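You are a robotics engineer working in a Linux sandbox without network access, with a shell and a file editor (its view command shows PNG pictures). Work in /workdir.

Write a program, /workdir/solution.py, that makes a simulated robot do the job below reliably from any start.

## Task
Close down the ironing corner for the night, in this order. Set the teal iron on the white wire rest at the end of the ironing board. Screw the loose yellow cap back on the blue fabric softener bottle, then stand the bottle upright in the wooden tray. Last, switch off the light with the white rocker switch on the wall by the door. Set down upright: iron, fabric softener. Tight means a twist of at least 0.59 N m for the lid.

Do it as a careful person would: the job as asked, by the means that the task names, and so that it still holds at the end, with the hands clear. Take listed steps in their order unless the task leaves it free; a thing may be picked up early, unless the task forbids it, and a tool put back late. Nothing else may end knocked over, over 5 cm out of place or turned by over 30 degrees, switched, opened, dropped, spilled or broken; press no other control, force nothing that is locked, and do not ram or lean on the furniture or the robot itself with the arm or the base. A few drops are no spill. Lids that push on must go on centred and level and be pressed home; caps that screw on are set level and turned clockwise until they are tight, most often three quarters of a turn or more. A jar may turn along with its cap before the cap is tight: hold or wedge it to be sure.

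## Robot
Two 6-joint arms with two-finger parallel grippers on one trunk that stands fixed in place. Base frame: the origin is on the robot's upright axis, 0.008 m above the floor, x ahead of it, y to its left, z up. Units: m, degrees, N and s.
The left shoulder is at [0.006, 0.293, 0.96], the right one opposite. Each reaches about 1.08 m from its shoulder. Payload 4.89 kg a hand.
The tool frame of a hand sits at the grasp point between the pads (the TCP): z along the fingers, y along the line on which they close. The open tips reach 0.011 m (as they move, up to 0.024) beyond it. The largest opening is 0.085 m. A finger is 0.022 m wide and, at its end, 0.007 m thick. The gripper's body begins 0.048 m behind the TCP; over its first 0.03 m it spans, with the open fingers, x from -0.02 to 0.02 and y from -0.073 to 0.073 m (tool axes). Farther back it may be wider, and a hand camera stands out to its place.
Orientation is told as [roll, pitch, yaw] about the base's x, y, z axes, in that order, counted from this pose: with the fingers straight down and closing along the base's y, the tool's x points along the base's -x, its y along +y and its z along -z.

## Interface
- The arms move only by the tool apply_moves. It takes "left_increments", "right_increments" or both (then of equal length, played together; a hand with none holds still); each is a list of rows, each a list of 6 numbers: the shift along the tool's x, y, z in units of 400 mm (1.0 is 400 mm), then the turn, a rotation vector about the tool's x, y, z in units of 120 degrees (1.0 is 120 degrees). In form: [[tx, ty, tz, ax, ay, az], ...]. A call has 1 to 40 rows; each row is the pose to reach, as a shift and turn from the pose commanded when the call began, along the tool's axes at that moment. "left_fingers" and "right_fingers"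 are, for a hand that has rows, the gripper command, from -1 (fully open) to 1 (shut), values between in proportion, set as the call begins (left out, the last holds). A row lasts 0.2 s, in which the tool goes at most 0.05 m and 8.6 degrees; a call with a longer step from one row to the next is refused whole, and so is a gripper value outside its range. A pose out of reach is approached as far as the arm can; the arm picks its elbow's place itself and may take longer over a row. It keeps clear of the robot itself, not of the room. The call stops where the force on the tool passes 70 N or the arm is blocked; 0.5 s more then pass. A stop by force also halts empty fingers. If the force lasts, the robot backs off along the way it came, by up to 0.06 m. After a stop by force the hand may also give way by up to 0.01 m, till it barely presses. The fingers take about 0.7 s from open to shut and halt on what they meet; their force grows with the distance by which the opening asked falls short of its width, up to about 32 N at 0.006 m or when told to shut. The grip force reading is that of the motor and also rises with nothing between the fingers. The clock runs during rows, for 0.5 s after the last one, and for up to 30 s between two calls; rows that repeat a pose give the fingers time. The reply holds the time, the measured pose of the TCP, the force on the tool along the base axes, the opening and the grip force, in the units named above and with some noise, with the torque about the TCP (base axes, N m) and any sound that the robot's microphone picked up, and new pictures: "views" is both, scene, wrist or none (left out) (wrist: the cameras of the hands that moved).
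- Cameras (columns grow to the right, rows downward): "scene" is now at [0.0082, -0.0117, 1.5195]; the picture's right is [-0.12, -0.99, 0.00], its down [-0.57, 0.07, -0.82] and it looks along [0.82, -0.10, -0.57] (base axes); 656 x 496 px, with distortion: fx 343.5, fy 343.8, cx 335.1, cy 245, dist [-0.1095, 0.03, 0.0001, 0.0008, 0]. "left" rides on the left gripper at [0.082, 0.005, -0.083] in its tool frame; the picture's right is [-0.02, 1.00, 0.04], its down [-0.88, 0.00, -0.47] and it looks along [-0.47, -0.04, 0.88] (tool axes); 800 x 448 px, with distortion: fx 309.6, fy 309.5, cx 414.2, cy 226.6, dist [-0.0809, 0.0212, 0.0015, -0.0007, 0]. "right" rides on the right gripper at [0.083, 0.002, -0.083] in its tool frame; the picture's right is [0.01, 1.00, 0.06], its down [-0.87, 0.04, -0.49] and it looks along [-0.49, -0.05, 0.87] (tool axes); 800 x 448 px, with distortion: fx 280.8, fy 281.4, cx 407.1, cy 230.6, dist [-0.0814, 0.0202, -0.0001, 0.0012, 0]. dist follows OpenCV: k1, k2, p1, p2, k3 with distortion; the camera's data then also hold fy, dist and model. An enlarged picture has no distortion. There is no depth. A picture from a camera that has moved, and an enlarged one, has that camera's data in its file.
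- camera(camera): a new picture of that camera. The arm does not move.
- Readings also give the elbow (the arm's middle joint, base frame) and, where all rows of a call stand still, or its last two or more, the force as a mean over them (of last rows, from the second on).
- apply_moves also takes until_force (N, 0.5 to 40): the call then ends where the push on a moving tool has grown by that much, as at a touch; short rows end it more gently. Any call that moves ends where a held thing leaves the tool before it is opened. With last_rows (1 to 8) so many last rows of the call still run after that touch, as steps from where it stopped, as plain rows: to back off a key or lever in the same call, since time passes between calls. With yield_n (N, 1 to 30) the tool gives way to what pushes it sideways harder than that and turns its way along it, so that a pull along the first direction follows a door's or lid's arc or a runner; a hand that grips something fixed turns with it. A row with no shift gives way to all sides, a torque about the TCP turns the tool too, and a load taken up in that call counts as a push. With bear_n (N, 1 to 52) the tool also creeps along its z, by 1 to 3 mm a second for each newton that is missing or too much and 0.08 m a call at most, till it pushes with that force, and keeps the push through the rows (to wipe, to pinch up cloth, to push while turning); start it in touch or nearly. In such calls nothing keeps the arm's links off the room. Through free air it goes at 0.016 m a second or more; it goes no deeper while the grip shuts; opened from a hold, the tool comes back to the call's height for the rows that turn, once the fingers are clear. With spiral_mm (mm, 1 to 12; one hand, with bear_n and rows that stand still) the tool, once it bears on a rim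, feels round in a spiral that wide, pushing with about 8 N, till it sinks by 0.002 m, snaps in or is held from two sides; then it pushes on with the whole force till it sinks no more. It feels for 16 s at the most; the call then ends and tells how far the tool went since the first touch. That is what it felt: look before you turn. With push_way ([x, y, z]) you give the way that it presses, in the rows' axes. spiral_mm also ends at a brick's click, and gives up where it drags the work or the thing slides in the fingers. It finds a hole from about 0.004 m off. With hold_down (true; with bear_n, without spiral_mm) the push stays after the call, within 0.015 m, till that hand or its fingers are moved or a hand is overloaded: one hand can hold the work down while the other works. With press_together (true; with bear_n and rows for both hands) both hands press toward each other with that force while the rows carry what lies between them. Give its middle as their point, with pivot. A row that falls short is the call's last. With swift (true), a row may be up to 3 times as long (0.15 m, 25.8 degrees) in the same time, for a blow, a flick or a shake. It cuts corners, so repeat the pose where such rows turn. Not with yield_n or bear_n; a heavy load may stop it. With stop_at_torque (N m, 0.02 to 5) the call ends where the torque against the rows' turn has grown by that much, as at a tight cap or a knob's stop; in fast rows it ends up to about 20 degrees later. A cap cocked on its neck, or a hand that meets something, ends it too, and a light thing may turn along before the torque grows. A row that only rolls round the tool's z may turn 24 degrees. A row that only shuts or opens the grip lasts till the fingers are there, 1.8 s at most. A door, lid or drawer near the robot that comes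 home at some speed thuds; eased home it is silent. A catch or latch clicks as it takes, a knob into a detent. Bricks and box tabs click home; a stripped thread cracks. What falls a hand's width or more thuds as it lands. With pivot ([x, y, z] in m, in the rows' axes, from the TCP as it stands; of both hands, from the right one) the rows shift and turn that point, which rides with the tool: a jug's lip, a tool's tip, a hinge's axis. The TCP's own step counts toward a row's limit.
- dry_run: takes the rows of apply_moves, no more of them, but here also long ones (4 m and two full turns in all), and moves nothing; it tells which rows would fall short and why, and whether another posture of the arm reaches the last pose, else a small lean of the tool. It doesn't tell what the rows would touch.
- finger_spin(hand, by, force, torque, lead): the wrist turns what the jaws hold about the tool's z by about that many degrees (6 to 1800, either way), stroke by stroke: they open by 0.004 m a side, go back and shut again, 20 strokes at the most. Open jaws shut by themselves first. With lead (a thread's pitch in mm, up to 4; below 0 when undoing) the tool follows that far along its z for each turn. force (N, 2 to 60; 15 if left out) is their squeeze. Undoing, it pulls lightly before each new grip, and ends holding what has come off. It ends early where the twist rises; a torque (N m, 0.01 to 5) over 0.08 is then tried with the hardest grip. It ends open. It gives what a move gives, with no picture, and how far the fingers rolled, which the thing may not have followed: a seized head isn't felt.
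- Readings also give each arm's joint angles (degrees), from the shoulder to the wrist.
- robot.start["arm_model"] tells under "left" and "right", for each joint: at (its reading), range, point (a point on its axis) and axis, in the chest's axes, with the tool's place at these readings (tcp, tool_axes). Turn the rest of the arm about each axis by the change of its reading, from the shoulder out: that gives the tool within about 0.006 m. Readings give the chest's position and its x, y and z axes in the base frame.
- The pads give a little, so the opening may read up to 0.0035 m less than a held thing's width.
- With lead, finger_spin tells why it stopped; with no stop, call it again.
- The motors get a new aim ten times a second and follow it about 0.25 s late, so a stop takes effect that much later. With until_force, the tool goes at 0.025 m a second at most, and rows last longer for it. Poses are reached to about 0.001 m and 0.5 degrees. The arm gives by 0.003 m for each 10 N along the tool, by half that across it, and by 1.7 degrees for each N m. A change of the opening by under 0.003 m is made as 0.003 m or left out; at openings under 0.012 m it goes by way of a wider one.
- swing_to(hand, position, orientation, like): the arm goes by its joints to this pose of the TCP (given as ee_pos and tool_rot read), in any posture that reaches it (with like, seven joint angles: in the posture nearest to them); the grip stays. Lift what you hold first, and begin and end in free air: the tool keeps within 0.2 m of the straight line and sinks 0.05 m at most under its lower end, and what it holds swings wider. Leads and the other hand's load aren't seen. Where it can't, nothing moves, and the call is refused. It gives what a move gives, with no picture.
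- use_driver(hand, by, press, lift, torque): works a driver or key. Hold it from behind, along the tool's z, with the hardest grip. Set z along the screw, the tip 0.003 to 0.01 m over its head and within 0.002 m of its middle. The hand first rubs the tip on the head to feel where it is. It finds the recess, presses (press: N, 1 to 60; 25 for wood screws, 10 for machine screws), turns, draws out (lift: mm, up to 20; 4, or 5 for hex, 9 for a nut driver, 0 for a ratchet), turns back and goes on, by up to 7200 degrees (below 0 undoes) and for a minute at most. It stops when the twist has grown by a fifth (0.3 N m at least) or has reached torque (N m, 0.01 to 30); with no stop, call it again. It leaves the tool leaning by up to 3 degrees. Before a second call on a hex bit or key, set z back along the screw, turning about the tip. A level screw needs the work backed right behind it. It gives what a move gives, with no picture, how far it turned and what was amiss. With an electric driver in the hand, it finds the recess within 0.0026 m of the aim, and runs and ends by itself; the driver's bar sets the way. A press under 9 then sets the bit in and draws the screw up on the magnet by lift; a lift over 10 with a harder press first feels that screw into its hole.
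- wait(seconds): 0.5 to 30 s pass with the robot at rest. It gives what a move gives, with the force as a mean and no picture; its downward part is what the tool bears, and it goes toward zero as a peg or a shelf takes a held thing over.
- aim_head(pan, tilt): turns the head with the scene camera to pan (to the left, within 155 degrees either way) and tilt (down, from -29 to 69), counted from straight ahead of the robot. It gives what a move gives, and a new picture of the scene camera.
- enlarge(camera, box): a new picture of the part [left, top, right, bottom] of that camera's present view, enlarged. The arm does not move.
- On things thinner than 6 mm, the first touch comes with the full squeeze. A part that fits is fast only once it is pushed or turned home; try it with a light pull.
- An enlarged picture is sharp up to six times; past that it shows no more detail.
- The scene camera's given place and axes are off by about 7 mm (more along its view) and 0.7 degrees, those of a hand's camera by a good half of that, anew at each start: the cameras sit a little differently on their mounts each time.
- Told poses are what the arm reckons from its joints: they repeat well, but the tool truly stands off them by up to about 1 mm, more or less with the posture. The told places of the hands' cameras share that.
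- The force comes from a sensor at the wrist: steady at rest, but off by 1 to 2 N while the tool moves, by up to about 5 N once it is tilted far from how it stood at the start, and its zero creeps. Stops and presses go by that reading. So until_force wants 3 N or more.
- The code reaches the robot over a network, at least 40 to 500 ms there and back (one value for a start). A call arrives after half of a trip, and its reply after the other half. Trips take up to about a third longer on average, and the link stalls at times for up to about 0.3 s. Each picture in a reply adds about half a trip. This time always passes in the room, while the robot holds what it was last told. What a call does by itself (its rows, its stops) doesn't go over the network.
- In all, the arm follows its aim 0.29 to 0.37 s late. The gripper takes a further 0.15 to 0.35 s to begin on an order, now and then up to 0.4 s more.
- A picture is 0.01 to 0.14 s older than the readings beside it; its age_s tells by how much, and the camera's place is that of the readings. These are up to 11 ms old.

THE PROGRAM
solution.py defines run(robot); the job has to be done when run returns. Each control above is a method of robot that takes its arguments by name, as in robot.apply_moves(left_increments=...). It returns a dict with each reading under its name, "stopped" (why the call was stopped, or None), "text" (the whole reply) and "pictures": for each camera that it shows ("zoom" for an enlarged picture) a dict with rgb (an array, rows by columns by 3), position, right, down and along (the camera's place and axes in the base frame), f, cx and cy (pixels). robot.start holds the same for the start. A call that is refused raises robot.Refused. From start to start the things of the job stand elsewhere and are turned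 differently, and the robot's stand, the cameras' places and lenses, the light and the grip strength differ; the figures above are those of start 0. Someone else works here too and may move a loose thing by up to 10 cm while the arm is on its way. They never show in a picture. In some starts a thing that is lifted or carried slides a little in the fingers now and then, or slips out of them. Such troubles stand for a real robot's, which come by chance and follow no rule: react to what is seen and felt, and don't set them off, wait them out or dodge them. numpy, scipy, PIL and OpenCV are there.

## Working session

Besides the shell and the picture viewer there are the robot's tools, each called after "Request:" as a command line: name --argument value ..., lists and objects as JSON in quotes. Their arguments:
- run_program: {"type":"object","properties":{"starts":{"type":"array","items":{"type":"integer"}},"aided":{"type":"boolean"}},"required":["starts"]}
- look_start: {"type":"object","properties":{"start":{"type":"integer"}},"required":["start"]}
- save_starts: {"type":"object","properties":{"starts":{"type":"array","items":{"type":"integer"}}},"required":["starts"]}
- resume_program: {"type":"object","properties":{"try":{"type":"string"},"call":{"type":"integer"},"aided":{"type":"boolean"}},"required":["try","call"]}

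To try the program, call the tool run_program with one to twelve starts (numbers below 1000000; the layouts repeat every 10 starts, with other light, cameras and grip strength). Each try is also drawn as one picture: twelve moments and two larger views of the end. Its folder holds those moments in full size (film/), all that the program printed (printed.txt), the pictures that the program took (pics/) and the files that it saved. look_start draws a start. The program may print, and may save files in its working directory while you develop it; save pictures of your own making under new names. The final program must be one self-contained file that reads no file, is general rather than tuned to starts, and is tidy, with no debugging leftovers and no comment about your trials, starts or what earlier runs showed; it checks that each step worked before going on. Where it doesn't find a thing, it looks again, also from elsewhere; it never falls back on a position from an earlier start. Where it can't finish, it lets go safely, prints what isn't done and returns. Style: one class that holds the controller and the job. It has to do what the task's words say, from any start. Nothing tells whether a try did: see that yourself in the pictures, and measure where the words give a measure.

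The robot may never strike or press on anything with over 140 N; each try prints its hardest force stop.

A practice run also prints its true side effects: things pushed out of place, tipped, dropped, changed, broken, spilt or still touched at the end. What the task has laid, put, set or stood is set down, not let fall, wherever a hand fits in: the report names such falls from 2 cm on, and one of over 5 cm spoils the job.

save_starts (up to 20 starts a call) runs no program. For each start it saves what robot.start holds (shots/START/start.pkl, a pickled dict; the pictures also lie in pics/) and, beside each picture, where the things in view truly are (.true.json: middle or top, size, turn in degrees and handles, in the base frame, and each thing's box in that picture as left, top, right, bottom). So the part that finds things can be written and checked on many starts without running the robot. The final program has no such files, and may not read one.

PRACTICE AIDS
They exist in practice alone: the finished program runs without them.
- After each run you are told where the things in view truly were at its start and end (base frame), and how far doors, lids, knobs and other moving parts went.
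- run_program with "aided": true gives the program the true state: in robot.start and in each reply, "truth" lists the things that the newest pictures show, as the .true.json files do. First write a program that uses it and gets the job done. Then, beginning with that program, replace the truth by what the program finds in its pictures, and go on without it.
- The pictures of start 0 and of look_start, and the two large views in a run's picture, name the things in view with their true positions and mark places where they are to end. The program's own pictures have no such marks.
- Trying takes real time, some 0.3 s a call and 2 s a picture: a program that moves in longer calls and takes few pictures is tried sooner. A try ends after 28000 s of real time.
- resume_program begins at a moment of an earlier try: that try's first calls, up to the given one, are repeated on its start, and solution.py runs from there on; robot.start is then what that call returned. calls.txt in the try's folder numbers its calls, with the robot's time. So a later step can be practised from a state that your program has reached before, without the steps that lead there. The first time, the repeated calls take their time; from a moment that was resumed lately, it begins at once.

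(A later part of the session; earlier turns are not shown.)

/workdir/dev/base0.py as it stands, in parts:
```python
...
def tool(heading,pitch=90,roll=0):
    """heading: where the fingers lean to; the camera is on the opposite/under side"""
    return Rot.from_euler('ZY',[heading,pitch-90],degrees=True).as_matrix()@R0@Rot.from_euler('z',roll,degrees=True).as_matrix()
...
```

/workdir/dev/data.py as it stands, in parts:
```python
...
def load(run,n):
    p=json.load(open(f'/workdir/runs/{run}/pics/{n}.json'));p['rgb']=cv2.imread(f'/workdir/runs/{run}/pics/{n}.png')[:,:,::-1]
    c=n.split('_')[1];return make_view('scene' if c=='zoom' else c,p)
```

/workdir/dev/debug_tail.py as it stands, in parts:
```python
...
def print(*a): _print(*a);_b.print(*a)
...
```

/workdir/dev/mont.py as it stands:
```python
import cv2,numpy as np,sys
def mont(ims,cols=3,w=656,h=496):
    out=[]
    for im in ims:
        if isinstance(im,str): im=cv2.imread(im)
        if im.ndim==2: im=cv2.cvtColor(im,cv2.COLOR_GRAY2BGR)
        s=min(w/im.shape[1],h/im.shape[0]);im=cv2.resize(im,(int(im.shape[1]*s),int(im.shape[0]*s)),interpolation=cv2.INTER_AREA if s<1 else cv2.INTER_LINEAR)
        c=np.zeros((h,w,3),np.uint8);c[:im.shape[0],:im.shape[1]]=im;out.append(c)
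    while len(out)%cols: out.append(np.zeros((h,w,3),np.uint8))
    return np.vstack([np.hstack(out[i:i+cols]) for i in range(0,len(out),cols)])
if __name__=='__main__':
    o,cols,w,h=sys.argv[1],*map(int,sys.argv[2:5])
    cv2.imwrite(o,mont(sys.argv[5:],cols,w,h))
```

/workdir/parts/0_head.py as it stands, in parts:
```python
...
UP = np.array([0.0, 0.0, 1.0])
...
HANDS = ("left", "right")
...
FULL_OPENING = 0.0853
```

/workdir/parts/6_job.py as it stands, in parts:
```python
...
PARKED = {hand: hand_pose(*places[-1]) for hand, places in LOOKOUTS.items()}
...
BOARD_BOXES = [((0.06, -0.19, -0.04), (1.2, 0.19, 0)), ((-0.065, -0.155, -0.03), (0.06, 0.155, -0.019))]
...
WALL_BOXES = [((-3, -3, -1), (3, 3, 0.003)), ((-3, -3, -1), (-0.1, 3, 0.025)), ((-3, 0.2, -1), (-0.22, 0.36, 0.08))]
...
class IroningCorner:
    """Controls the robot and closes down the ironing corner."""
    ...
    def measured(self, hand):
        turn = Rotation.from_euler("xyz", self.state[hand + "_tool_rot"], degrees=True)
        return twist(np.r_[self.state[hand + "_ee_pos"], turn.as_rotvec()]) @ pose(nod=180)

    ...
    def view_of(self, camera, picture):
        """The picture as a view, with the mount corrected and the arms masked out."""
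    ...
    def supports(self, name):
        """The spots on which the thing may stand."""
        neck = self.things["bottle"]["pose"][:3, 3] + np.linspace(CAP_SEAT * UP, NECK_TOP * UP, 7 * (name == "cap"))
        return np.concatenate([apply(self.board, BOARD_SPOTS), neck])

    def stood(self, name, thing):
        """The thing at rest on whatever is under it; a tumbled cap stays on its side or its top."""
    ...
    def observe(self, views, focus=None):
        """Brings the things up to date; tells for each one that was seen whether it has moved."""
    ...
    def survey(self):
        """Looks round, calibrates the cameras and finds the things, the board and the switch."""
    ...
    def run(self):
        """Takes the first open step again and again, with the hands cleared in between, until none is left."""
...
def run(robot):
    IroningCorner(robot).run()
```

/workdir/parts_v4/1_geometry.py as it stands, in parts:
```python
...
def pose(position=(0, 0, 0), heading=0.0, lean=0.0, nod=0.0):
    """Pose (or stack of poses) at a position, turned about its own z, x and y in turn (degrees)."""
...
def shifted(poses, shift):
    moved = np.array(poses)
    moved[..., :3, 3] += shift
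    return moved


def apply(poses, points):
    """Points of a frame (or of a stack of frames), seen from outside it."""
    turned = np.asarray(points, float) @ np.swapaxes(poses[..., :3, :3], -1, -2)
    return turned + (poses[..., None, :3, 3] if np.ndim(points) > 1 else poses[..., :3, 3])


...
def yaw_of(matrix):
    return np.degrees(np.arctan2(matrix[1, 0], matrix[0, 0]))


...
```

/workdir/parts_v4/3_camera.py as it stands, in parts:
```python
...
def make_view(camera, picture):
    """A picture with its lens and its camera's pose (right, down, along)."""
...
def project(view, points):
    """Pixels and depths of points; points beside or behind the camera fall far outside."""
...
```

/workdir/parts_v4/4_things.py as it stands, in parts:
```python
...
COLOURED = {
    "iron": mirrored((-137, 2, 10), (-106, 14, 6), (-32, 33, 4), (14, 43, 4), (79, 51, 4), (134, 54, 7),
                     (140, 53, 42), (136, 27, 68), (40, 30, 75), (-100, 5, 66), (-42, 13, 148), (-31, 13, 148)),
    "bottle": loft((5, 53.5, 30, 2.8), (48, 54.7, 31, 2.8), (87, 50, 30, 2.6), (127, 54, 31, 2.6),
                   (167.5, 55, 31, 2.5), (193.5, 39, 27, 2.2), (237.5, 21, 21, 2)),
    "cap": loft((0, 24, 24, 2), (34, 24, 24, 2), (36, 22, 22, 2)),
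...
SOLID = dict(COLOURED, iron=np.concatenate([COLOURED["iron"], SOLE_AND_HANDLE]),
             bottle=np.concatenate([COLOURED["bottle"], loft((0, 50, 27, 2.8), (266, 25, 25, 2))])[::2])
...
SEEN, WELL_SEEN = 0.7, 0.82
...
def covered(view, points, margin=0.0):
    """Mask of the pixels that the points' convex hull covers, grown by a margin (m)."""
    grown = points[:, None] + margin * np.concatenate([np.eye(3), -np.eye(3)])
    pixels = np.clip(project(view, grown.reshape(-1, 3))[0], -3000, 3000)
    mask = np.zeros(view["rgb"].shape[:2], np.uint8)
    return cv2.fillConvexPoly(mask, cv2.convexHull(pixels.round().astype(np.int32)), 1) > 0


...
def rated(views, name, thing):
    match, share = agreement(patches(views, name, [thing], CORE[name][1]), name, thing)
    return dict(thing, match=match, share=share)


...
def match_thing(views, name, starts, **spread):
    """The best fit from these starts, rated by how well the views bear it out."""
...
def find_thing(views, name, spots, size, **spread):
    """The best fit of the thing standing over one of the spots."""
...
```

```bash
cd /workdir && cat > dev/clean_replay.py <<'E'
exec(open('/workdir/dev/data.py').read())
def paint(v):
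    im=v['rgb'][:,:,::-1].copy()//2
    for n,c in {'dark':(60,60,60),'iron':(0,127,0),'bottle':(127,0,0),'cap':(0,127,127),'tray':(0,0,127)}.items(): im[v['masks'][n]]+=np.uint8(c)
    return im
class Clean:
    "Rebuilds views of a run of the clean build from its pictures."
    def __init__(s,run):
        s.run=run;n=run.split('start')[1]
        st=pickle.load(open(f'shots/{n}/start.pkl','rb'))
        class R: pass
        r=R();r.start=st;r.Refused=KeyError
        s.job=job=IroningCorner(r)
        s.tool={h:job.measured(h) for h in HANDS}
        s.cam={h:inv(s.tool[h])@make_view(h,st['pictures'][h])['told'] for h in HANDS}
        job.measured=lambda h:s.tool[h];job.width=lambda h:FULL_OPENING
        s.names=[f.split('/')[-1][:-4] for f in sorted(glob.glob(f'runs/{run}/pics/*.png')) if '/000_' not in f]
        it=iter(s.names)
        def travel(h,g): s.tool[h]=job.aim[h]=g
        job.travel=travel
        job.look=lambda h:s.view(next(it));job.turn_head=lambda a,b:s.view(next(it));job.zoom=lambda p:s.view(next(it))
        job.survey();s.rest=list(it)
    def view(s,n):
        p=json.load(open(f'runs/{s.run}/pics/{n}.json'));p['rgb']=cv2.imread(f'runs/{s.run}/pics/{n}.png')[:,:,::-1]
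        c=n.split('_')[1]
        if c in HANDS: s.tool[c]=make_view(c,p)['told']@inv(s.cam[c])
        return s.job.view_of('scene' if c=='zoom' else c,p)
    def show(s,tag,m):
        j=s.job
        print(tag,' | '.join(f"{n}{'' if n in m else '?'}{'!MOVED' if m.get(n) else ''} {(apply(inv(j.board),t['pose'][:3,3])*1000).round()} {yaw_of(inv(j.board)@t['pose']):.0f} m{t['match']:.2f} s{t['share']:.2f}" for n,t in j.things.items()))
E
cat > v/t1.py <<'E'
exec(open('/workdir/dev/clean_replay.py').read())
C=Clean('034_start400004');job=C.job
C.show('survey',{})
for ns,f in [(['083_zoom'],None),(['090_left','091_zoom'],'iron'),(['095_left','096_zoom'],None),(['099_left','100_zoom'],None),(['109_left','110_zoom'],'iron'),(['114_left','115_zoom'],None),(['118_left','119_zoom'],None)]:
    V=[C.view(n) for n in ns];C.show(ns,job.observe(V,f))
ims=[]
for v in V:
    im=np.ascontiguousarray(paint(v))
    for n,t in job.things.items():
        px=project(v,apply(t['pose'],COLOURED[n]*t['size']))[0]
        cv2.polylines(im,[cv2.convexHull(px.astype(np.int32))],True,(255,255,255),1)
    ims.append(im)
cv2.imwrite('v/a.png',mont(ims,2,800,560))
E
python3 v/t1.py
```

```text
survey iron? [ 203. -110.    0.] 164 m0.93 s1.00 | bottle? [493. 124.  -1.] -43 m0.95 s0.97 | cap? [339.  99.   1.] -50 m0.89 s0.95 | tray? [532. -81.   1.] 8 m0.94 s0.99
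['083_zoom'] iron!MOVED [162. -92.   0.] 148 m0.93 s0.95 | bottle [493. 124.   0.] -43 m0.97 s0.98 | cap [339.  99.   0.] -50 m0.95 s0.97 | tray [532. -81.   0.] 8 m0.89 s1.00
['090_left', '091_zoom'] iron [164. -89.   0.] 149 m0.94 s1.00 | bottle [493. 124.   0.] -43 m0.96 s1.00 | cap [339.  99.   0.] -50 m0.96 s0.97 | tray [532. -81.   0.] 8 m0.94 s0.88
['095_left', '096_zoom'] iron [164. -89.   0.] 149 m0.93 s0.99 | bottle [493. 124.   0.] -43 m0.96 s1.00 | cap [339.  99.   0.] -50 m0.96 s0.98 | tray [532. -81.   0.] 8 m0.94 s0.87
['099_left', '100_zoom'] iron!MOVED [ 76. -36.   0.] 145 m0.77 s0.95 | bottle [493. 124.   0.] -43 m0.90 s1.00 | cap [339.  99.   0.] -50 m0.95 s0.98 | tray [532. -81.   0.] 8 m0.95 s0.86
['109_left', '110_zoom'] iron!MOVED [164. -89.   0.] 149 m0.92 s1.00 | bottle [493. 124.   0.] -43 m0.97 s1.00 | cap [339.  99.   0.] -50 m0.94 s0.96 | tray [532. -81.   0.] 8 m0.97 s0.95
['114_left', '115_zoom'] iron [164. -89.   0.] 149 m0.94 s0.98 | bottle [493. 124.   0.] -43 m0.96 s1.00 | cap [339.  99.   0.] -50 m0.96 s0.99 | tray [532. -81.   0.] 8 m0.94 s0.89
['118_left', '119_zoom'] iron!MOVED [ 71. -33.   0.] 146 m0.79 s0.98 | bottle [493. 124.   0.] -43 m0.92 s1.00 | cap [339.  99.   0.] -50 m0.95 s0.99 | tray [532. -81.   0.] 8 m0.95 s0.86
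```

View /workdir/v/a.png

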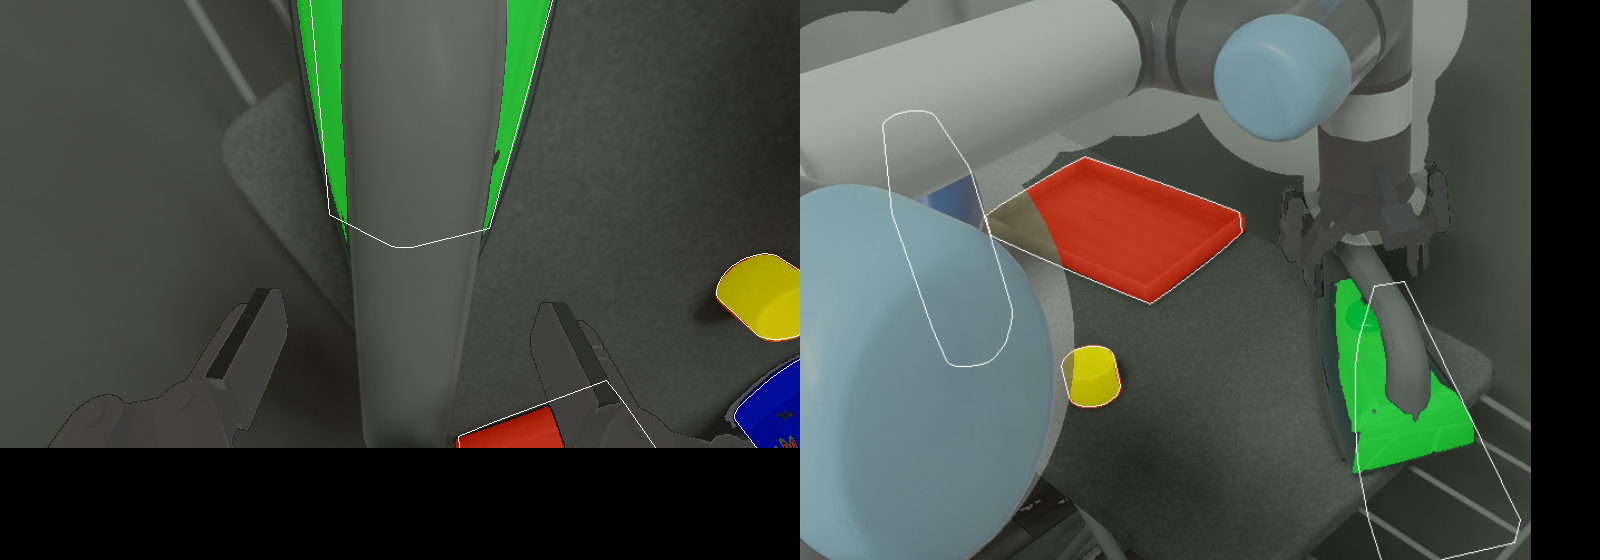

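Request:
save_starts --starts '[60,61,62,63,64,65,66,67,68,69,70,71,72,75,76,77,78,79,80,81]'

```text
shots/60: start.pkl, pics/000_scene.true.json, pics/000_right.true.json, pics/000_left.true.json
shots/61: start.pkl, pics/000_scene.true.json, pics/000_right.true.json, pics/000_left.true.json
shots/62: start.pkl, pics/000_scene.true.json, pics/000_right.true.json, pics/000_left.true.json
shots/63: start.pkl, pics/000_scene.true.json, pics/000_right.true.json, pics/000_left.true.json
shots/64: start.pkl, pics/000_scene.true.json, pics/000_right.true.json, pics/000_left.true.json
shots/65: start.pkl, pics/000_scene.true.json, pics/000_right.true.json, pics/000_left.true.json
shots/66: start.pkl, pics/000_scene.true.json, pics/000_right.true.json, pics/000_left.true.json
shots/67: start.pkl, pics/000_scene.true.json, pics/000_right.true.json, pics/000_left.true.json
shots/68: start.pkl, pics/000_scene.true.json, pics/000_right.true.json, pics/000_left.true.json
shots/69: start.pkl, pics/000_scene.true.json, pics/000_right.true.json, pics/000_left.true.json
shots/70: start.pkl, pics/000_scene.true.json, pics/000_right.true.json, pics/000_left.true.json
shots/71: start.pkl, pics/000_scene.true.json, pics/000_right.true.json, pics/000_left.true.json
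shots/72: start.pkl, pics/000_scene.true.json, pics/000_right.true.json, pics/000_left.true.json
shots/75: start.pkl, pics/000_scene.true.json, pics/000_right.true.json, pics/000_left.true.json
shots/76: start.pkl, pics/000_scene.true.json, pics/000_right.true.json, pics/000_left.true.json
shots/77: start.pkl, pics/000_scene.true.json, pics/000_right.true.json, pics/000_left.true.json
shots/78: start.pkl, pics/000_scene.true.json, pics/000_right.true.json, pics/000_left.true.json
shots/79: start.pkl, pics/000_scene.true.json, pics/000_right.true.json, pics/000_left.true.json
shots/80: start.pkl, pics/000_scene.true.json, pics/000_right.true.json, pics/000_left.true.json
shots/81: start.pkl, pics/000_scene.true.json, pics/000_right.true.json, pics/000_left.true.json
```

Request:
save_starts --starts '[123452,987653,777775,31416,271827,555558,909099,640320,161801,222227]'

```text
shots/123452: start.pkl, pics/000_scene.true.json, pics/000_right.true.json, pics/000_left.true.json
shots/987653: start.pkl, pics/000_scene.true.json, pics/000_right.true.json, pics/000_left.true.json
shots/777775: start.pkl, pics/000_scene.true.json, pics/000_right.true.json, pics/000_left.true.json
shots/31416: start.pkl, pics/000_scene.true.json, pics/000_right.true.json, pics/000_left.true.json
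shots/271827: start.pkl, pics/000_scene.true.json, pics/000_right.true.json, pics/000_left.true.json
shots/555558: start.pkl, pics/000_scene.true.json, pics/000_right.true.json, pics/000_left.true.json
shots/909099: start.pkl, pics/000_scene.true.json, pics/000_right.true.json, pics/000_left.true.json
shots/640320: start.pkl, pics/000_scene.true.json, pics/000_right.true.json, pics/000_left.true.json
shots/161801: start.pkl, pics/000_scene.true.json, pics/000_right.true.json, pics/000_left.true.json
shots/222227: start.pkl, pics/000_scene.true.json, pics/000_right.true.json, pics/000_left.true.json
```

```bash
cd /workdir && nproc && free -g | head -2 && df -h . | tail -1 && for r in runs/0[12]*; do echo -n "$(basename $r):$(ls $r/pics/*.png | wc -l):$(test -f $r/log.pkl && echo L) "; done; echo; grep -h "TRUE" runs/*/debug.txt | wc -l; ls runs/034_start8484/pics/*.png | xargs -n1 basename | tr '\n' ' '; echo;  ls runs/033_start73/pics/*.png | xargs -n1 basename | tr '\n' ' '
```

```text
2
               total        used        free      shared  buff/cache   available
Mem:               3           0           3           0           0           3
/dev/vda        252G  5.1G   77G   7% /
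010_start0:18: 010_start1:18: 010_start10:18: 010_start11:18: 010_start2:18: 010_start3:18: 010_start4:18: 010_start5:18: 010_start6:18: 010_start7:18: 010_start8:18: 010_start9:18: 013_start2:38: 013_start3:72: 014_start3:3: 014_start4:3: 015_start20:49: 015_start21:49: 015_start22:49: 015_start23:49: 015_start24:49: 015_start25:49: 015_start26:68: 015_start27:49: 015_start28:49: 015_start29:49: 015_start30:49: 015_start31:49: 016_start1040:26:L 016_start26:28:L 016_start41:30:L 016_start42:30:L 016_start43:22:L 016_start44:13:L 016_start45:32:L 016_start46:30:L 016_start47:28:L 016_start48:26:L 016_start49:30:L 016_start50051:28:L 017_start45:80:L 017_start48:70:L 018_start45:6:L 019_start45:7:L 020_start45:6:L 021_start45:6:L 022_start45:6:L 023_start32:96:L 023_start37:79:L 023_start50:118:L 023_start51:86:L 023_start52:78:L 023_start53:70:L 023_start54:70:L 023_start55:70:L 023_start56:83:L 023_start57:73:L 023_start58:79:L 023_start59:86:L 024_start45:1:L 025_start45:74:L 026_start45:80:L 027_start45:48:L 028_start45:37:L 029_start45:20:L 
950
000_left.png 000_right.png 000_scene.png 003_left.png 008_left.png 012_left.png 018_left.png 021_left.png 025_right.png 029_right.png 034_right.png 039_right.png 043_right.png 044_scene.png 045_zoom.png 047_zoom.png 048_zoom.png 053_left.png 054_zoom.png 058_left.png 059_zoom.png 061_zoom.png 066_left.png 067_zoom.png 071_left.png 072_zoom.png 076_left.png 077_zoom.png 079_zoom.png 082_left.png 083_zoom.png 087_left.png 088_zoom.png 092_left.png 093_zoom.png 100_left.png 101_zoom.png 108_left.png 109_zoom.png 113_zoom.png 114_zoom.png 115_zoom.png 121_left.png 122_zoom.png 125_left.png 126_zoom.png 130_left.png 131_zoom.png 142_left.png 143_zoom.png 150_left.png 151_zoom.png 159_right.png 160_zoom.png 163_right.png 164_zoom.png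 168_right.png 169_zoom.png 174_left.png 180_left.png 188_left.png 189_zoom.png 192_left.png 193_zoom.png 196_left.png 197_zoom.png 222_zoom.png 223_zoom.png 224_zoom.png 229_left.png 230_zoom.png 233_left.png 234_zoom.png 238_left.png 239_zoom.png 248_left.png 249_zoom.png 255_left.png 256_zoom.png 259_zoom.png 260_zoom.png 270_zoom.png 
000_left.png 000_right.png 000_scene.png 003_left.png 008_left.png 012_left.png 018_left.png 021_left.png 025_right.png 029_right.png 034_right.png 039_right.png 043_right.png 044_scene.png 045_zoom.png 047_zoom.png 048_zoom.png 054_right.png 055_zoom.png 059_right.png 060_zoom.png 062_zoom.png 069_right.png 070_zoom.png 074_right.png 075_zoom.png 079_right.png 080_zoom.png 087_right.png 088_zoom.png 095_right.png 096_zoom.png 100_zoom.png 101_zoom.png 102_zoom.png 108_right.png 109_zoom.png 113_right.png 114_zoom.png 117_right.png 118_zoom.png 126_right.png 127_zoom.png 133_right.png 134_zoom.png 141_right.png 142_zoom.png 146_right.png 147_zoom.png 150_right.png 151_zoom.png 157_left.png 162_left.png 169_left.png 170_zoom.png 174_left.png 175_zoom.png 178_left.png 179_zoom.png 205_zoom.png 206_zoom.png 207_zoom.png 212_left.png 213_zoom.png 217_left.png 218_zoom.png 221_left.png 222_zoom.png 231_left.png 232_zoom.png 238_left.png 239_zoom.png 243_zoom.png 244_zoom.png 255_zoom.png 
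```

```bash
cd /workdir && cat > dev/t_collect.py <<'E'
# replays the looks of clean runs and stores, for every look, the views' names, the tools and the things before it
exec(open('/workdir/dev/clean_replay.py').read())
import copy,os
os.makedirs('dev/looks',exist_ok=True)
cv2.setNumThreads(1)
for run in sys.argv[1:]:
    run=os.path.basename(run)
    C=Clean(run);job=C.job;names=C.rest;groups=[];i=0
    while i<len(names):
        if 'zoom' not in names[i] and i+1<len(names) and 'zoom' in names[i+1]: groups.append(names[i:i+2]);i+=2
        else: groups.append([names[i]]);i+=1
    out=[];stage=None;last=None;focus=None;capped=False
    for g in groups[:-1]:
        if len(g)==1 and 'zoom' not in g[0]: C.view(g[0]);stage='side';continue
        if len(g)==1:
            if stage==2 and focus=='cap': job.things.pop('cap')
            C.tool=dict(PARKED);stage='head'
        V=[C.view(n) for n in g]
        if len(g)==2:
            h=g[0].split('_')[1];T=C.tool[h]
            stage={0:1,1:2,2:'hover','hover':'placed'}.get(stage,0)
            if stage==0:
                p=apply(T,UP*0.1);focus=min([n for n in job.things if n!='tray'],key=lambda n:norm((job.things[n]['pose'][:3,3]-p)[:2]))
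        job.held['left']={'name':focus} if stage=='hover' else None
        if stage in(2,): grasp=inv(T)@job.things[focus]['pose']
        if stage=='hover': job.things[focus]['pose']=T@grasp
        before=copy.deepcopy(job.things)
        m=job.observe(V,focus if stage in(0,'placed') else None)
        if any(m.values()): C.show(f'{run} {g} {stage} {focus}',m)
        out.append(dict(names=g,tool=dict(C.tool),stage=stage,focus=focus,before=before,after=copy.deepcopy(job.things),moved=m))
    pickle.dump(dict(job={k:getattr(job,k) for k in('mounts','board','switch')},looks=out),open(f'dev/looks/{run}.pkl','wb'))
    sys.stdout.flush()
E
export OMP_NUM_THREADS=1 OPENBLAS_NUM_THREADS=1; R=(runs/03[234]_*); (python3 dev/t_collect.py ${R[@]:0:18} > v/c1.txt 2>&1 &) ; timeout 570 python3 dev/t_collect.py ${R[@]:18} > v/c2.txt 2>&1; cat v/c1.txt v/c2.txt | cut -c1-260; ls dev/looks | wc -l
```

```text
032_start66 ['082_zoom'] head iron iron!MOVED [128.   3.   0.] -80 m0.91 s0.97 | bottle [316. -16.   0.] 125 m0.94 s0.96 | cap [339.  99.   0.] -39 m0.95 s0.96 | tray [541.  64.   0.] 30 m0.96 s0.98
032_start67 ['074_left', '075_zoom'] hover iron iron? [-7.  1. 20.] -90 m0.90 s0.96 | bottle [295. -56.   0.] 79 m0.94 s0.98 | cap [339. 100.   0.] -51 m0.94 s1.00 | tray!MOVED [613.  -0.   0.] -9 m0.79 s0.79
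032_start67 ['085_left', '086_zoom'] 0 iron iron [ -7.   1. -19.] -90 m0.94 s0.99 | bottle [295. -56.   0.] 79 m0.96 s0.98 | cap [339. 100.   0.] -51 m0.93 s1.00 | tray!MOVED [ 555. -113.    0.] 89 m0.81 s0.42
032_start67 ['090_zoom'] head iron iron [ -7.   1. -19.] -90 m0.93 s0.97 | bottle [295. -56.   0.] 79 m0.97 s0.98 | cap [339. 100.   0.] -51 m0.92 s0.94 | tray!MOVED [607. -61.   0.] -0 m0.96 s0.93
032_start68 ['060_left', '061_zoom'] 1 iron iron!MOVED [219. -51.   0.] 52 m0.84 s0.96 | bottle [441. -38.   0.] -71 m0.82 s1.00 | cap [339. 100.   0.] -41 m0.95 s0.97 | tray [719.  66.   0.] -10 m0.94 s0.98
033_start73 ['059_right', '060_zoom'] 1 iron iron!MOVED [152. -39.   0.] 96 m0.91 s0.99 | bottle [334. -10.   0.] 3 m0.97 s0.98 | cap [339.  99.   0.] -39 m0.96 s0.98 | tray [574.  68.   0.] 86 m0.95 s0.97
033_start74 ['061_left', '062_zoom'] 1 iron iron!MOVED [227. -22.   0.] 166 m0.76 s0.87 | bottle [495. 124.   0.] -43 m0.97 s0.70 | cap [341.  99.   0.] -50 m0.85 s0.97 | tray [535. -81.   0.] 8 m0.96 s0.78
034_start400004 ['083_zoom'] head iron iron!MOVED [162. -92.   0.] 148 m0.93 s0.95 | bottle [493. 124.   0.] -43 m0.97 s0.98 | cap [339.  99.   0.] -50 m0.95 s0.97 | tray [532. -81.   0.] 8 m0.89 s1.00
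034_start400004 ['099_left', '100_zoom'] 2 iron iron!MOVED [ 76. -36.   0.] 145 m0.77 s0.95 | bottle [493. 124.   0.] -43 m0.90 s1.00 | cap [339.  99.   0.] -50 m0.95 s0.98 | tray [532. -81.   0.] 8 m0.95 s0.86
034_start400004 ['103_zoom'] head iron iron!MOVED [161. -94.   0.] 147 m0.91 s0.93 | bottle? [493. 124.   0.] -43 m0.90 s1.00 | cap [339.  99.   0.] -50 m0.93 s0.95 | tray [532. -81.   0.] 8 m0.96 s0.98
034_start400004 ['118_left', '119_zoom'] 2 iron iron!MOVED [ 71. -33.   0.] 146 m0.79 s0.98 | bottle [493. 124.   0.] -43 m0.92 s1.00 | cap [339.  99.   0.] -50 m0.95 s0.99 | tray [532. -81.   0.] 8 m0.95 s0.86
034_start400004 ['122_zoom'] head iron iron!MOVED [161. -93.   0.] 147 m0.91 s0.94 | bottle? [493. 124.   0.] -43 m0.92 s1.00 | cap [339.  99.   0.] -50 m0.94 s0.95 | tray [532. -81.   0.] 8 m0.96 s0.98
034_start400004 ['137_left', '138_zoom'] 2 iron iron!MOVED [ 74. -34.   0.] 145 m0.78 s0.97 | bottle [493. 124.   0.] -43 m0.92 s1.00 | cap [339.  99.   0.] -50 m0.95 s0.99 | tray [532. -81.   0.] 8 m0.95 s0.86
034_start400004 ['140_zoom'] head iron iron!MOVED [161. -93.   0.] 147 m0.92 s0.94 | bottle? [493. 124.   0.] -43 m0.92 s1.00 | cap [339.  99.   0.] -50 m0.94 s0.95 | tray [532. -81.   0.] 8 m0.96 s0.97
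034_start400004 ['156_left', '157_zoom'] 2 iron iron!MOVED [ 76. -36.   0.] 145 m0.78 s0.96 | bottle [493. 124.   0.] -43 m0.93 s1.00 | cap [339.  99.   0.] -50 m0.95 s0.98 | tray [532. -81.   0.] 8 m0.95 s0.86
034_start400004 ['159_zoom'] head iron iron!MOVED [161. -93.   0.] 147 m0.91 s0.93 | bottle? [493. 124.   0.] -43 m0.93 s1.00 | cap [339.  99.   0.] -50 m0.93 s0.95 | tray [532. -81.   0.] 8 m0.96 s0.98
034_start400004 ['179_left', '180_zoom'] 2 iron iron!MOVED [ 74. -34.   0.] 145 m0.78 s0.97 | bottle [493. 124.   0.] -43 m0.92 s1.00 | cap [339.  99.   0.] -50 m0.95 s0.99 | tray [532. -81.   0.] 8 m0.95 s0.85
034_start400004 ['182_zoom'] head iron iron!MOVED [161. -93.   0.] 147 m0.92 s0.94 | bottle? [493. 124.   0.] -43 m0.92 s1.00 | cap [339.  99.   0.] -50 m0.93 s0.95 | tray [532. -81.   0.] 8 m0.96 s0.97
034_start400004 ['197_left', '198_zoom'] 2 iron iron!MOVED [ 72. -33.   0.] 146 m0.80 s0.98 | bottle [493. 124.   0.] -43 m0.93 s1.00 | cap [339.  99.   0.] -50 m0.95 s0.99 | tray [532. -81.   0.] 8 m0.95 s0.86
034_start400004 ['200_zoom'] head iron iron!MOVED [161. -93.   0.] 147 m0.91 s0.94 | bottle? [493. 124.   0.] -43 m0.93 s1.00 | cap [339.  99.   0.] -50 m0.94 s0.95 | tray [532. -81.   0.] 8 m0.96 s0.98
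034_start400004 ['215_left', '216_zoom'] 2 iron iron!MOVED [ 75. -36.   0.] 145 m0.77 s0.96 | bottle [493. 124.   0.] -43 m0.91 s1.00 | cap [339.  99.   0.] -50 m0.95 s0.99 | tray [532. -81.   0.] 8 m0.95 s0.86
034_start400004 ['219_zoom'] head iron iron!MOVED [161. -93.   0.] 147 m0.91 s0.93 | bottle? [493. 124.   0.] -43 m0.91 s1.00 | cap [339.  99.   0.] -50 m0.93 s0.95 | tray [532. -81.   0.] 8 m0.96 s0.97
034_start400004 ['234_left', '235_zoom'] 2 iron iron!MOVED [ 72. -33.   0.] 146 m0.79 s0.99 | bottle [493. 124.   0.] -43 m0.93 s1.00 | cap [339.  99.   0.] -50 m0.95 s0.99 | tray [532. -81.   0.] 8 m0.95 s0.86
034_start400004 ['237_zoom'] head iron iron!MOVED [161. -93.   0.] 147 m0.91 s0.94 | bottle? [493. 124.   0.] -43 m0.93 s1.00 | cap [339.  99.   0.] -50 m0.94 s0.95 | tray [532. -81.   0.] 8 m0.96 s0.98
034_start400004 ['255_left', '256_zoom'] 2 iron iron!MOVED [ 75. -35.   0.] 145 m0.78 s0.97 | bottle [493. 124.   0.] -43 m0.92 s1.00 | cap [339.  99.   0.] -50 m0.95 s0.99 | tray [532. -81.   0.] 8 m0.95 s0.86
034_start400004 ['259_zoom'] head iron iron!MOVED [161. -93.   0.] 147 m0.91 s0.94 | bottle? [493. 124.   0.] -43 m0.92 s1.00 | cap [339.  99.   0.] -50 m0.93 s0.94 | tray [532. -81.   0.] 8 m0.96 s0.98
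034_start400004 ['274_left', '275_zoom'] 2 iron iron!MOVED [ 76. -36.   0.] 146 m0.78 s0.96 | bottle [493. 124.   0.] -43 m0.91 s1.00 | cap [339.  99.   0.] -50 m0.95 s0.99 | tray [532. -81.   0.] 8 m0.95 s0.86
034_start400004 ['277_zoom'] head iron iron!MOVED [161. -93.   0.] 148 m0.91 s0.94 | bottle? [493. 124.   0.] -43 m0.91 s1.00 | cap [339.  99.   0.] -50 m0.93 s0.95 | tray [532. -81.   0.] 8 m0.96 s0.98
034_start400004 ['292_left', '293_zoom'] 2 iron iron!MOVED [ 75. -35.   0.] 145 m0.78 s0.96 | bottle [493. 124.   0.] -43 m0.92 s1.00 | cap [339.  99.   0.] -50 m0.95 s0.99 | tray [532. -81.   0.] 8 m0.95 s0.85
034_start400004 ['295_zoom'] head iron iron!MOVED [161. -93.   0.] 147 m0.91 s0.93 | bottle? [493. 124.   0.] -43 m0.92 s1.00 | cap [339.  99.   0.] -50 m0.93 s0.95 | tray [532. -81.   0.] 8 m0.96 s0.98
034_start400004 ['310_left', '311_zoom'] 2 iron iron!MOVED [ 74. -35.   0.] 145 m0.77 s0.95 | bottle [493. 124.   0.] -43 m0.92 s1.00 | cap [339.  99.   0.] -50 m0.95 s1.00 | tray [532. -81.   0.] 8 m0.95 s0.86
034_start400004 ['313_zoom'] head iron iron!MOVED [161. -93.   0.] 148 m0.91 s0.93 | bottle? [493. 124.   0.] -43 m0.92 s1.00 | cap [339.  99.   0.] -50 m0.94 s0.95 | tray [532. -81.   0.] 8 m0.96 s0.98
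034_start400004 ['331_left', '332_zoom'] 2 iron iron!MOVED [ 72. -33.   0.] 145 m0.79 s0.98 | bottle [493. 124.   0.] -43 m0.92 s1.00 | cap [339.  99.   0.] -50 m0.96 s0.98 | tray [532. -81.   0.] 8 m0.95 s0.86
034_start400004 ['334_zoom'] head iron iron!MOVED [161. -93.   0.] 147 m0.91 s0.94 | bottle? [493. 124.   0.] -43 m0.92 s1.00 | cap [339.  99.   0.] -50 m0.94 s0.95 | tray [532. -81.   0.] 8 m0.95 s0.97
034_start400004 ['349_left', '350_zoom'] 2 iron iron!MOVED [ 74. -34.   0.] 146 m0.79 s0.98 | bottle [493. 124.   0.] -43 m0.92 s1.00 | cap [339.  99.   0.] -50 m0.95 s0.98 | tray [532. -81.   0.] 8 m0.95 s0.86
034_start400004 ['352_zoom'] head iron iron!MOVED [161. -93.   0.] 148 m0.92 s0.94 | bottle? [493. 124.   0.] -43 m0.92 s1.00 | cap [339.  99.   0.] -50 m0.94 s0.95 | tray [532. -81.   0.] 8 m0.95 s0.97
034_start400004 ['367_left', '368_zoom'] 2 iron iron!MOVED [ 73. -33.   0.] 146 m0.79 s0.98 | bottle [493. 124.   0.] -43 m0.92 s1.00 | cap [339.  99.   0.] -50 m0.95 s0.99 | tray [532. -81.   0.] 8 m0.95 s0.86
034_start400004 ['370_zoom'] head iron iron!MOVED [161. -93.   0.] 147 m0.91 s0.94 | bottle? [493. 124.   0.] -43 m0.92 s1.00 | cap [339.  99.   0.] -50 m0.94 s0.95 | tray [532. -81.   0.] 8 m0.96 s0.98
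034_start555558 ['060_left', '061_zoom'] 1 iron iron!MOVED [229. -36.   0.] 53 m0.85 s0.97 | bottle [440. -39.   0.] -72 m0.90 s0.85 | cap [340.  99.   0.] -41 m0.96 s0.94 | tray [717.  66.   0.] -10 m0.97 s1.00
034_start555558 ['143_zoom'] head bottle iron [ -7.   1. -19.] 91 m0.94 s1.00 | bottle!MOVED [431. -42.   0.] -81 m0.97 s0.99 | cap [340.  99.   0.] -41 m0.91 s0.92 | tray [717.  66.   0.] -10 m0.97 s0.99
034_start8484 ['058_left', '059_zoom'] 1 iron iron!MOVED [ 258. -107.    0.] 164 m0.91 s0.99 | bottle [493. 125.   0.] -43 m0.83 s1.00 | cap [340. 100.   0.] -50 m0.92 s0.97 | tray [533. -80.   0.] 9 m0.96 s0.88
034_start8484 ['076_left', '077_zoom'] 2 iron iron!MOVED [152. -75.   0.] 162 m0.80 s0.98 | bottle [493. 125.   0.] -43 m0.82 s1.00 | cap [340. 100.   0.] -50 m0.92 s1.00 | tray [533. -80.   0.] 9 m0.85 s0.70
034_start8484 ['079_zoom'] head iron iron!MOVED [ 256. -110.    0.] 163 m0.92 s0.97 | bottle? [493. 125.   0.] -43 m0.82 s1.00 | cap? [340. 100.   0.] -50 m0.92 s1.00 | tray [533. -80.   0.] 9 m0.86 s0.89
33
```

```bash
cd /workdir && sleep 20; ls dev/looks | wc -l; cat > dev/looks.py <<'E'
exec(open('/workdir/dev/clean_replay.py').read())
import copy,os
cv2.setNumThreads(1)
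class Looks:
    def __init__(s,run):
        s.run=run;D=pickle.load(open(f'dev/looks/{run}.pkl','rb'));s.looks=D['looks']
        st=pickle.load(open(f'shots/{run.split("start")[1]}/start.pkl','rb'))
        class R: pass
        r=R();r.start=dict(st,pictures={});r.Refused=KeyError
        s.job=job=IroningCorner(r);job.__dict__.update(D['job'])
        job.boxes += [(job.board, *box) for box in BOARD_BOXES];job.walls += [(job.switch, *box) for box in WALL_BOXES]
        job.measured=lambda h:s.tool[h];job.width=lambda h:FULL_OPENING
    def set(s,L):
        if isinstance(L,str): L=[l for l in s.looks if l['names'][0]==L][0]
        s.tool=L['tool'];s.job.things=copy.deepcopy(L['before']);s.job.held['left']={'name':L['focus']} if L['stage']=='hover' else None
        V=[]
        for n in L['names']:
            p=json.load(open(f'runs/{s.run}/pics/{n}.json'));p['rgb']=cv2.imread(f'runs/{s.run}/pics/{n}.png')[:,:,::-1]
            c=n.split('_')[1];V.append(s.job.view_of('scene' if c=='zoom' else c,p))
        return L,V
def overlay(V,sets):
    ims=[]
    for v in V:
        im=np.ascontiguousarray(paint(v))
        for things,c in zip(sets,[(255,255,255),(255,0,255)]):
            for n,t in things.items():
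                px=np.clip(project(v,apply(t['pose'],COLOURED[n]*t['size']))[0],-3000,3000)
                cv2.polylines(im,[cv2.convexHull(px.astype(np.int32))],True,c,1)
        ims.append(im)
    return ims
E
cat > v/t2.py <<'E'
exec(open('/workdir/dev/looks.py').read())
ims=[]
for run,n,name in [('032_start67','074_left','tray'),('032_start67','085_left','tray'),('032_start68','060_left','iron'),('033_start74','061_left','iron'),('034_start8484','076_left','iron'),('034_start8484','058_left','iron')]:
    K=Looks(run);L,V=K.set(n);ims+=overlay(V,[{name:L['before'][name]},{name:L['after'][name]}])
    print(run,n,[round(rated(V,name,L[k][name])['match'],2) for k in('before','after')])
cv2.imwrite('v/a.png',mont(ims,4,480,340))
E
python3 v/t2.py
```

```text
34
032_start67 074_left [np.float64(0.54), np.float64(0.79)]
032_start67 085_left [np.float64(0.6), np.float64(0.81)]
032_start68 060_left [np.float64(0.46), np.float64(0.84)]
033_start74 061_left [np.float64(0.11), np.float64(0.76)]
034_start8484 076_left [np.float64(0.67), np.float64(0.8)]
034_start8484 058_left [np.float64(0.44), np.float64(0.91)]
```

View /workdir/v/a.png

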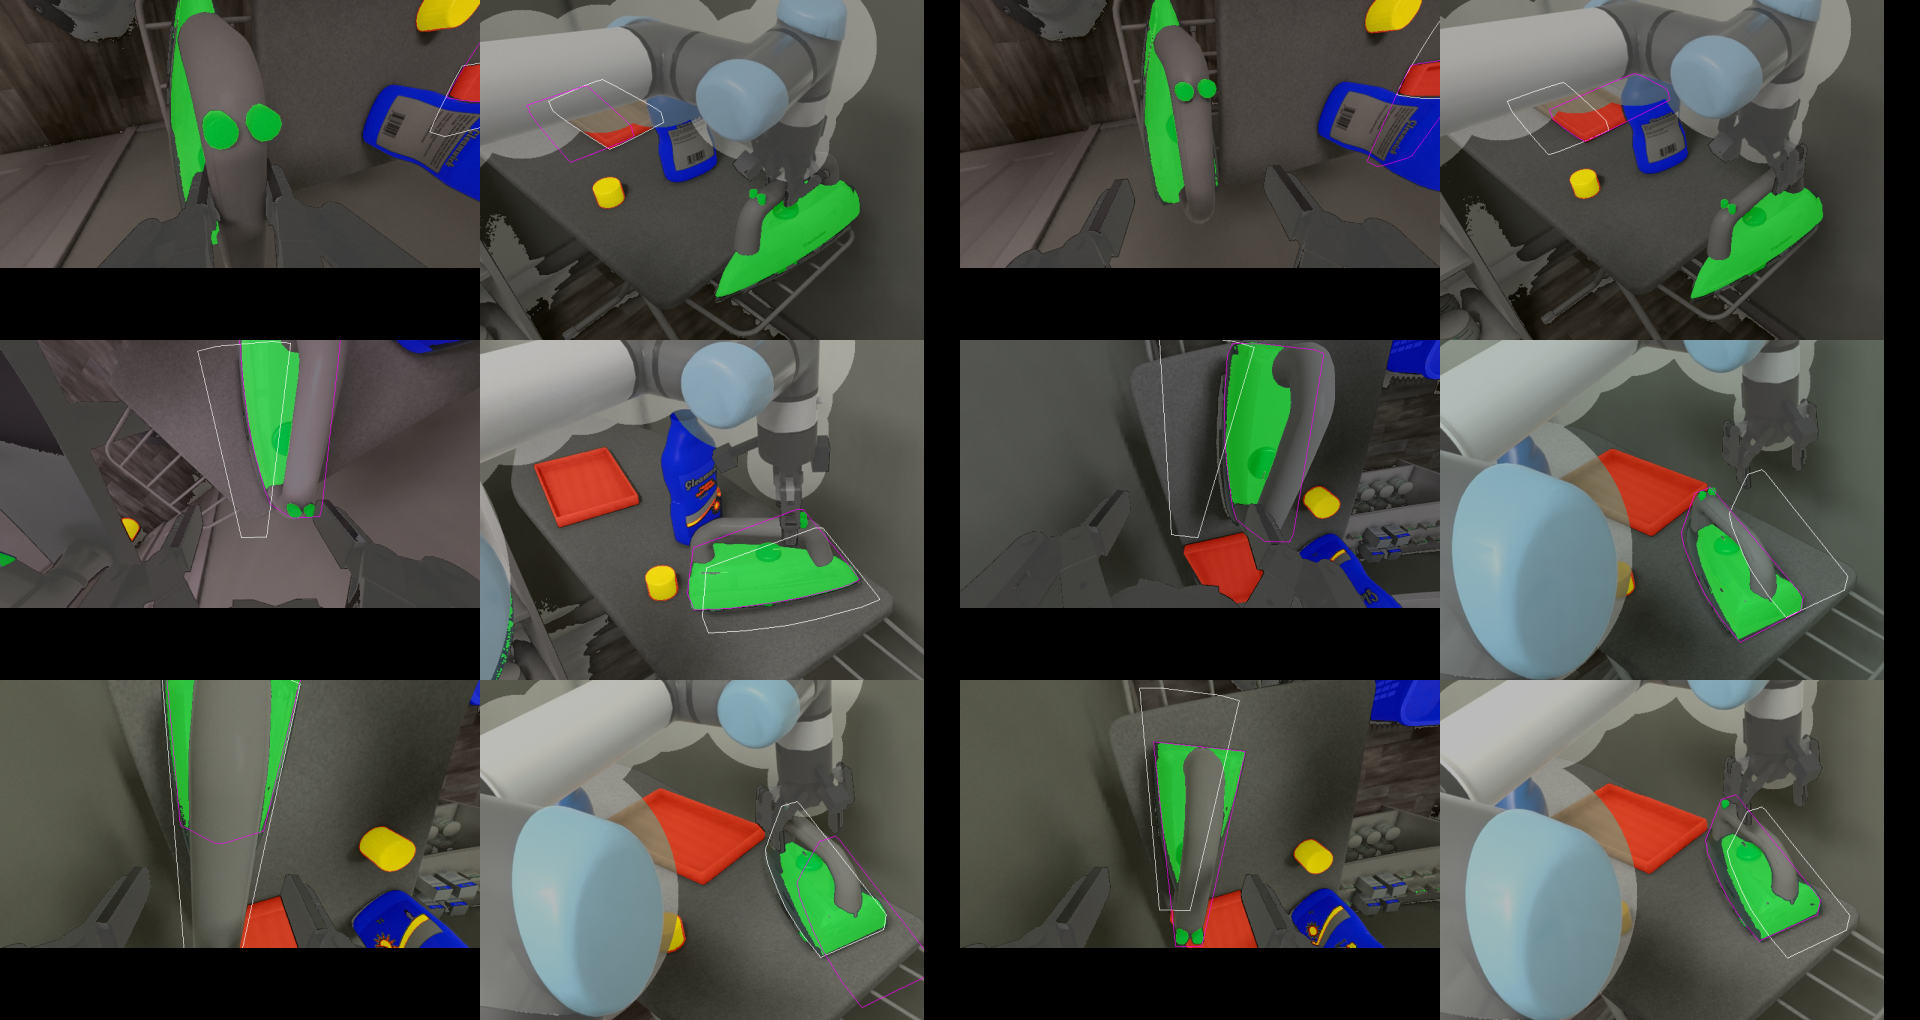

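```bash
cd /workdir && cat > dev/t_gain.py <<'E'
exec(open('/workdir/dev/looks.py').read())
def inside(views,name,thing):
    points = apply(thing["pose"], COLOURED[name] * thing["size"])
    return np.array([(view["masks"][name] & covered(view, points)).sum() for view in views])
def dist(name,a,b):
    A=apply(a['pose'],SOLID[name]);B=apply(b['pose'],SOLID[name])
    return norm(A-B,axis=1).max() if name=='iron' else cdist(A,B).min(1).max() if name!='cap' else norm(A.mean(0)-B.mean(0))
rng=np.random.default_rng(int(sys.argv[1]));rows=[]
runs=sorted(os.path.basename(f)[:-4] for f in glob.glob('dev/looks/*.pkl'))[int(sys.argv[1])::2]
for run in runs:
    K=Looks(run);job=K.job;seen=0
    for i,L in enumerate(K.looks):
        real=L['stage'] in('head',1) and any(L['moved'].values()) or (run=='032_start67' and L['names'][0] in('085_left',))
        if real: continue
        if L['moved'].get('iron'):
            seen+=1
            if seen>2: continue
        elif run=='034_start400004' and 14<i<58: continue
        L,V=K.set(L)
        todo=[(n,0) for n in L['moved'] if L['moved'][n] or L['after'][n]['match']<WELL_SEEN]
        if L['stage'] in(0,1,2): todo+=[(L['focus'],rng.uniform(.02,.1))]
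        if L['stage']=='hover' and 'cap' not in job.things: todo+=[('tray',rng.uniform(.02,.1)) for _ in range(2)]
        for name,d in todo:
            true=job.stood(name,L['before'][name]);a=rng.uniform(0,7)
            start=dict(true,pose=shifted(true['pose']@pose(heading=rng.uniform(-5,5)*(d>0)),d*np.array([np.cos(a),np.sin(a),0])))
            known=rated(V,name,start);local=match_thing(V,name,[known]);found=None;refit=None
            if local['match']<WELL_SEEN:
                found=find_thing(V,name,job.supports(name),known['size'],rise=.004)
                if found['match']>0: refit=match_thing(V,name,[job.stood(name,found)])
                else: found=None
            r=dict(run=run,pic=L['names'][0],stage=L['stage'],name=name,d=d)
            for k,t in dict(known=known,local=local,found=found,refit=refit,true=rated(V,name,true)).items():
                r[k]=t and dict(match=t['match'],share=t['share'],inside=inside(V,name,t),err=dist(name,t,true),shift=norm(apply(t["pose"], SOLID[name]) - apply(known["pose"], SOLID[name]), axis=1).max())
            rows.append(r)
    pickle.dump(rows,open(f'v/gain{sys.argv[1]}.pkl','wb'))
print('done',len(rows))
E
export OMP_NUM_THREADS=1 OPENBLAS_NUM_THREADS=1; time (python3 dev/t_gain.py 0 & python3 dev/t_gain.py 1; wait)
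```

```text
done 314
done 339
real	0m50.121s
user	1m29.570s
sys	0m2.843s
```

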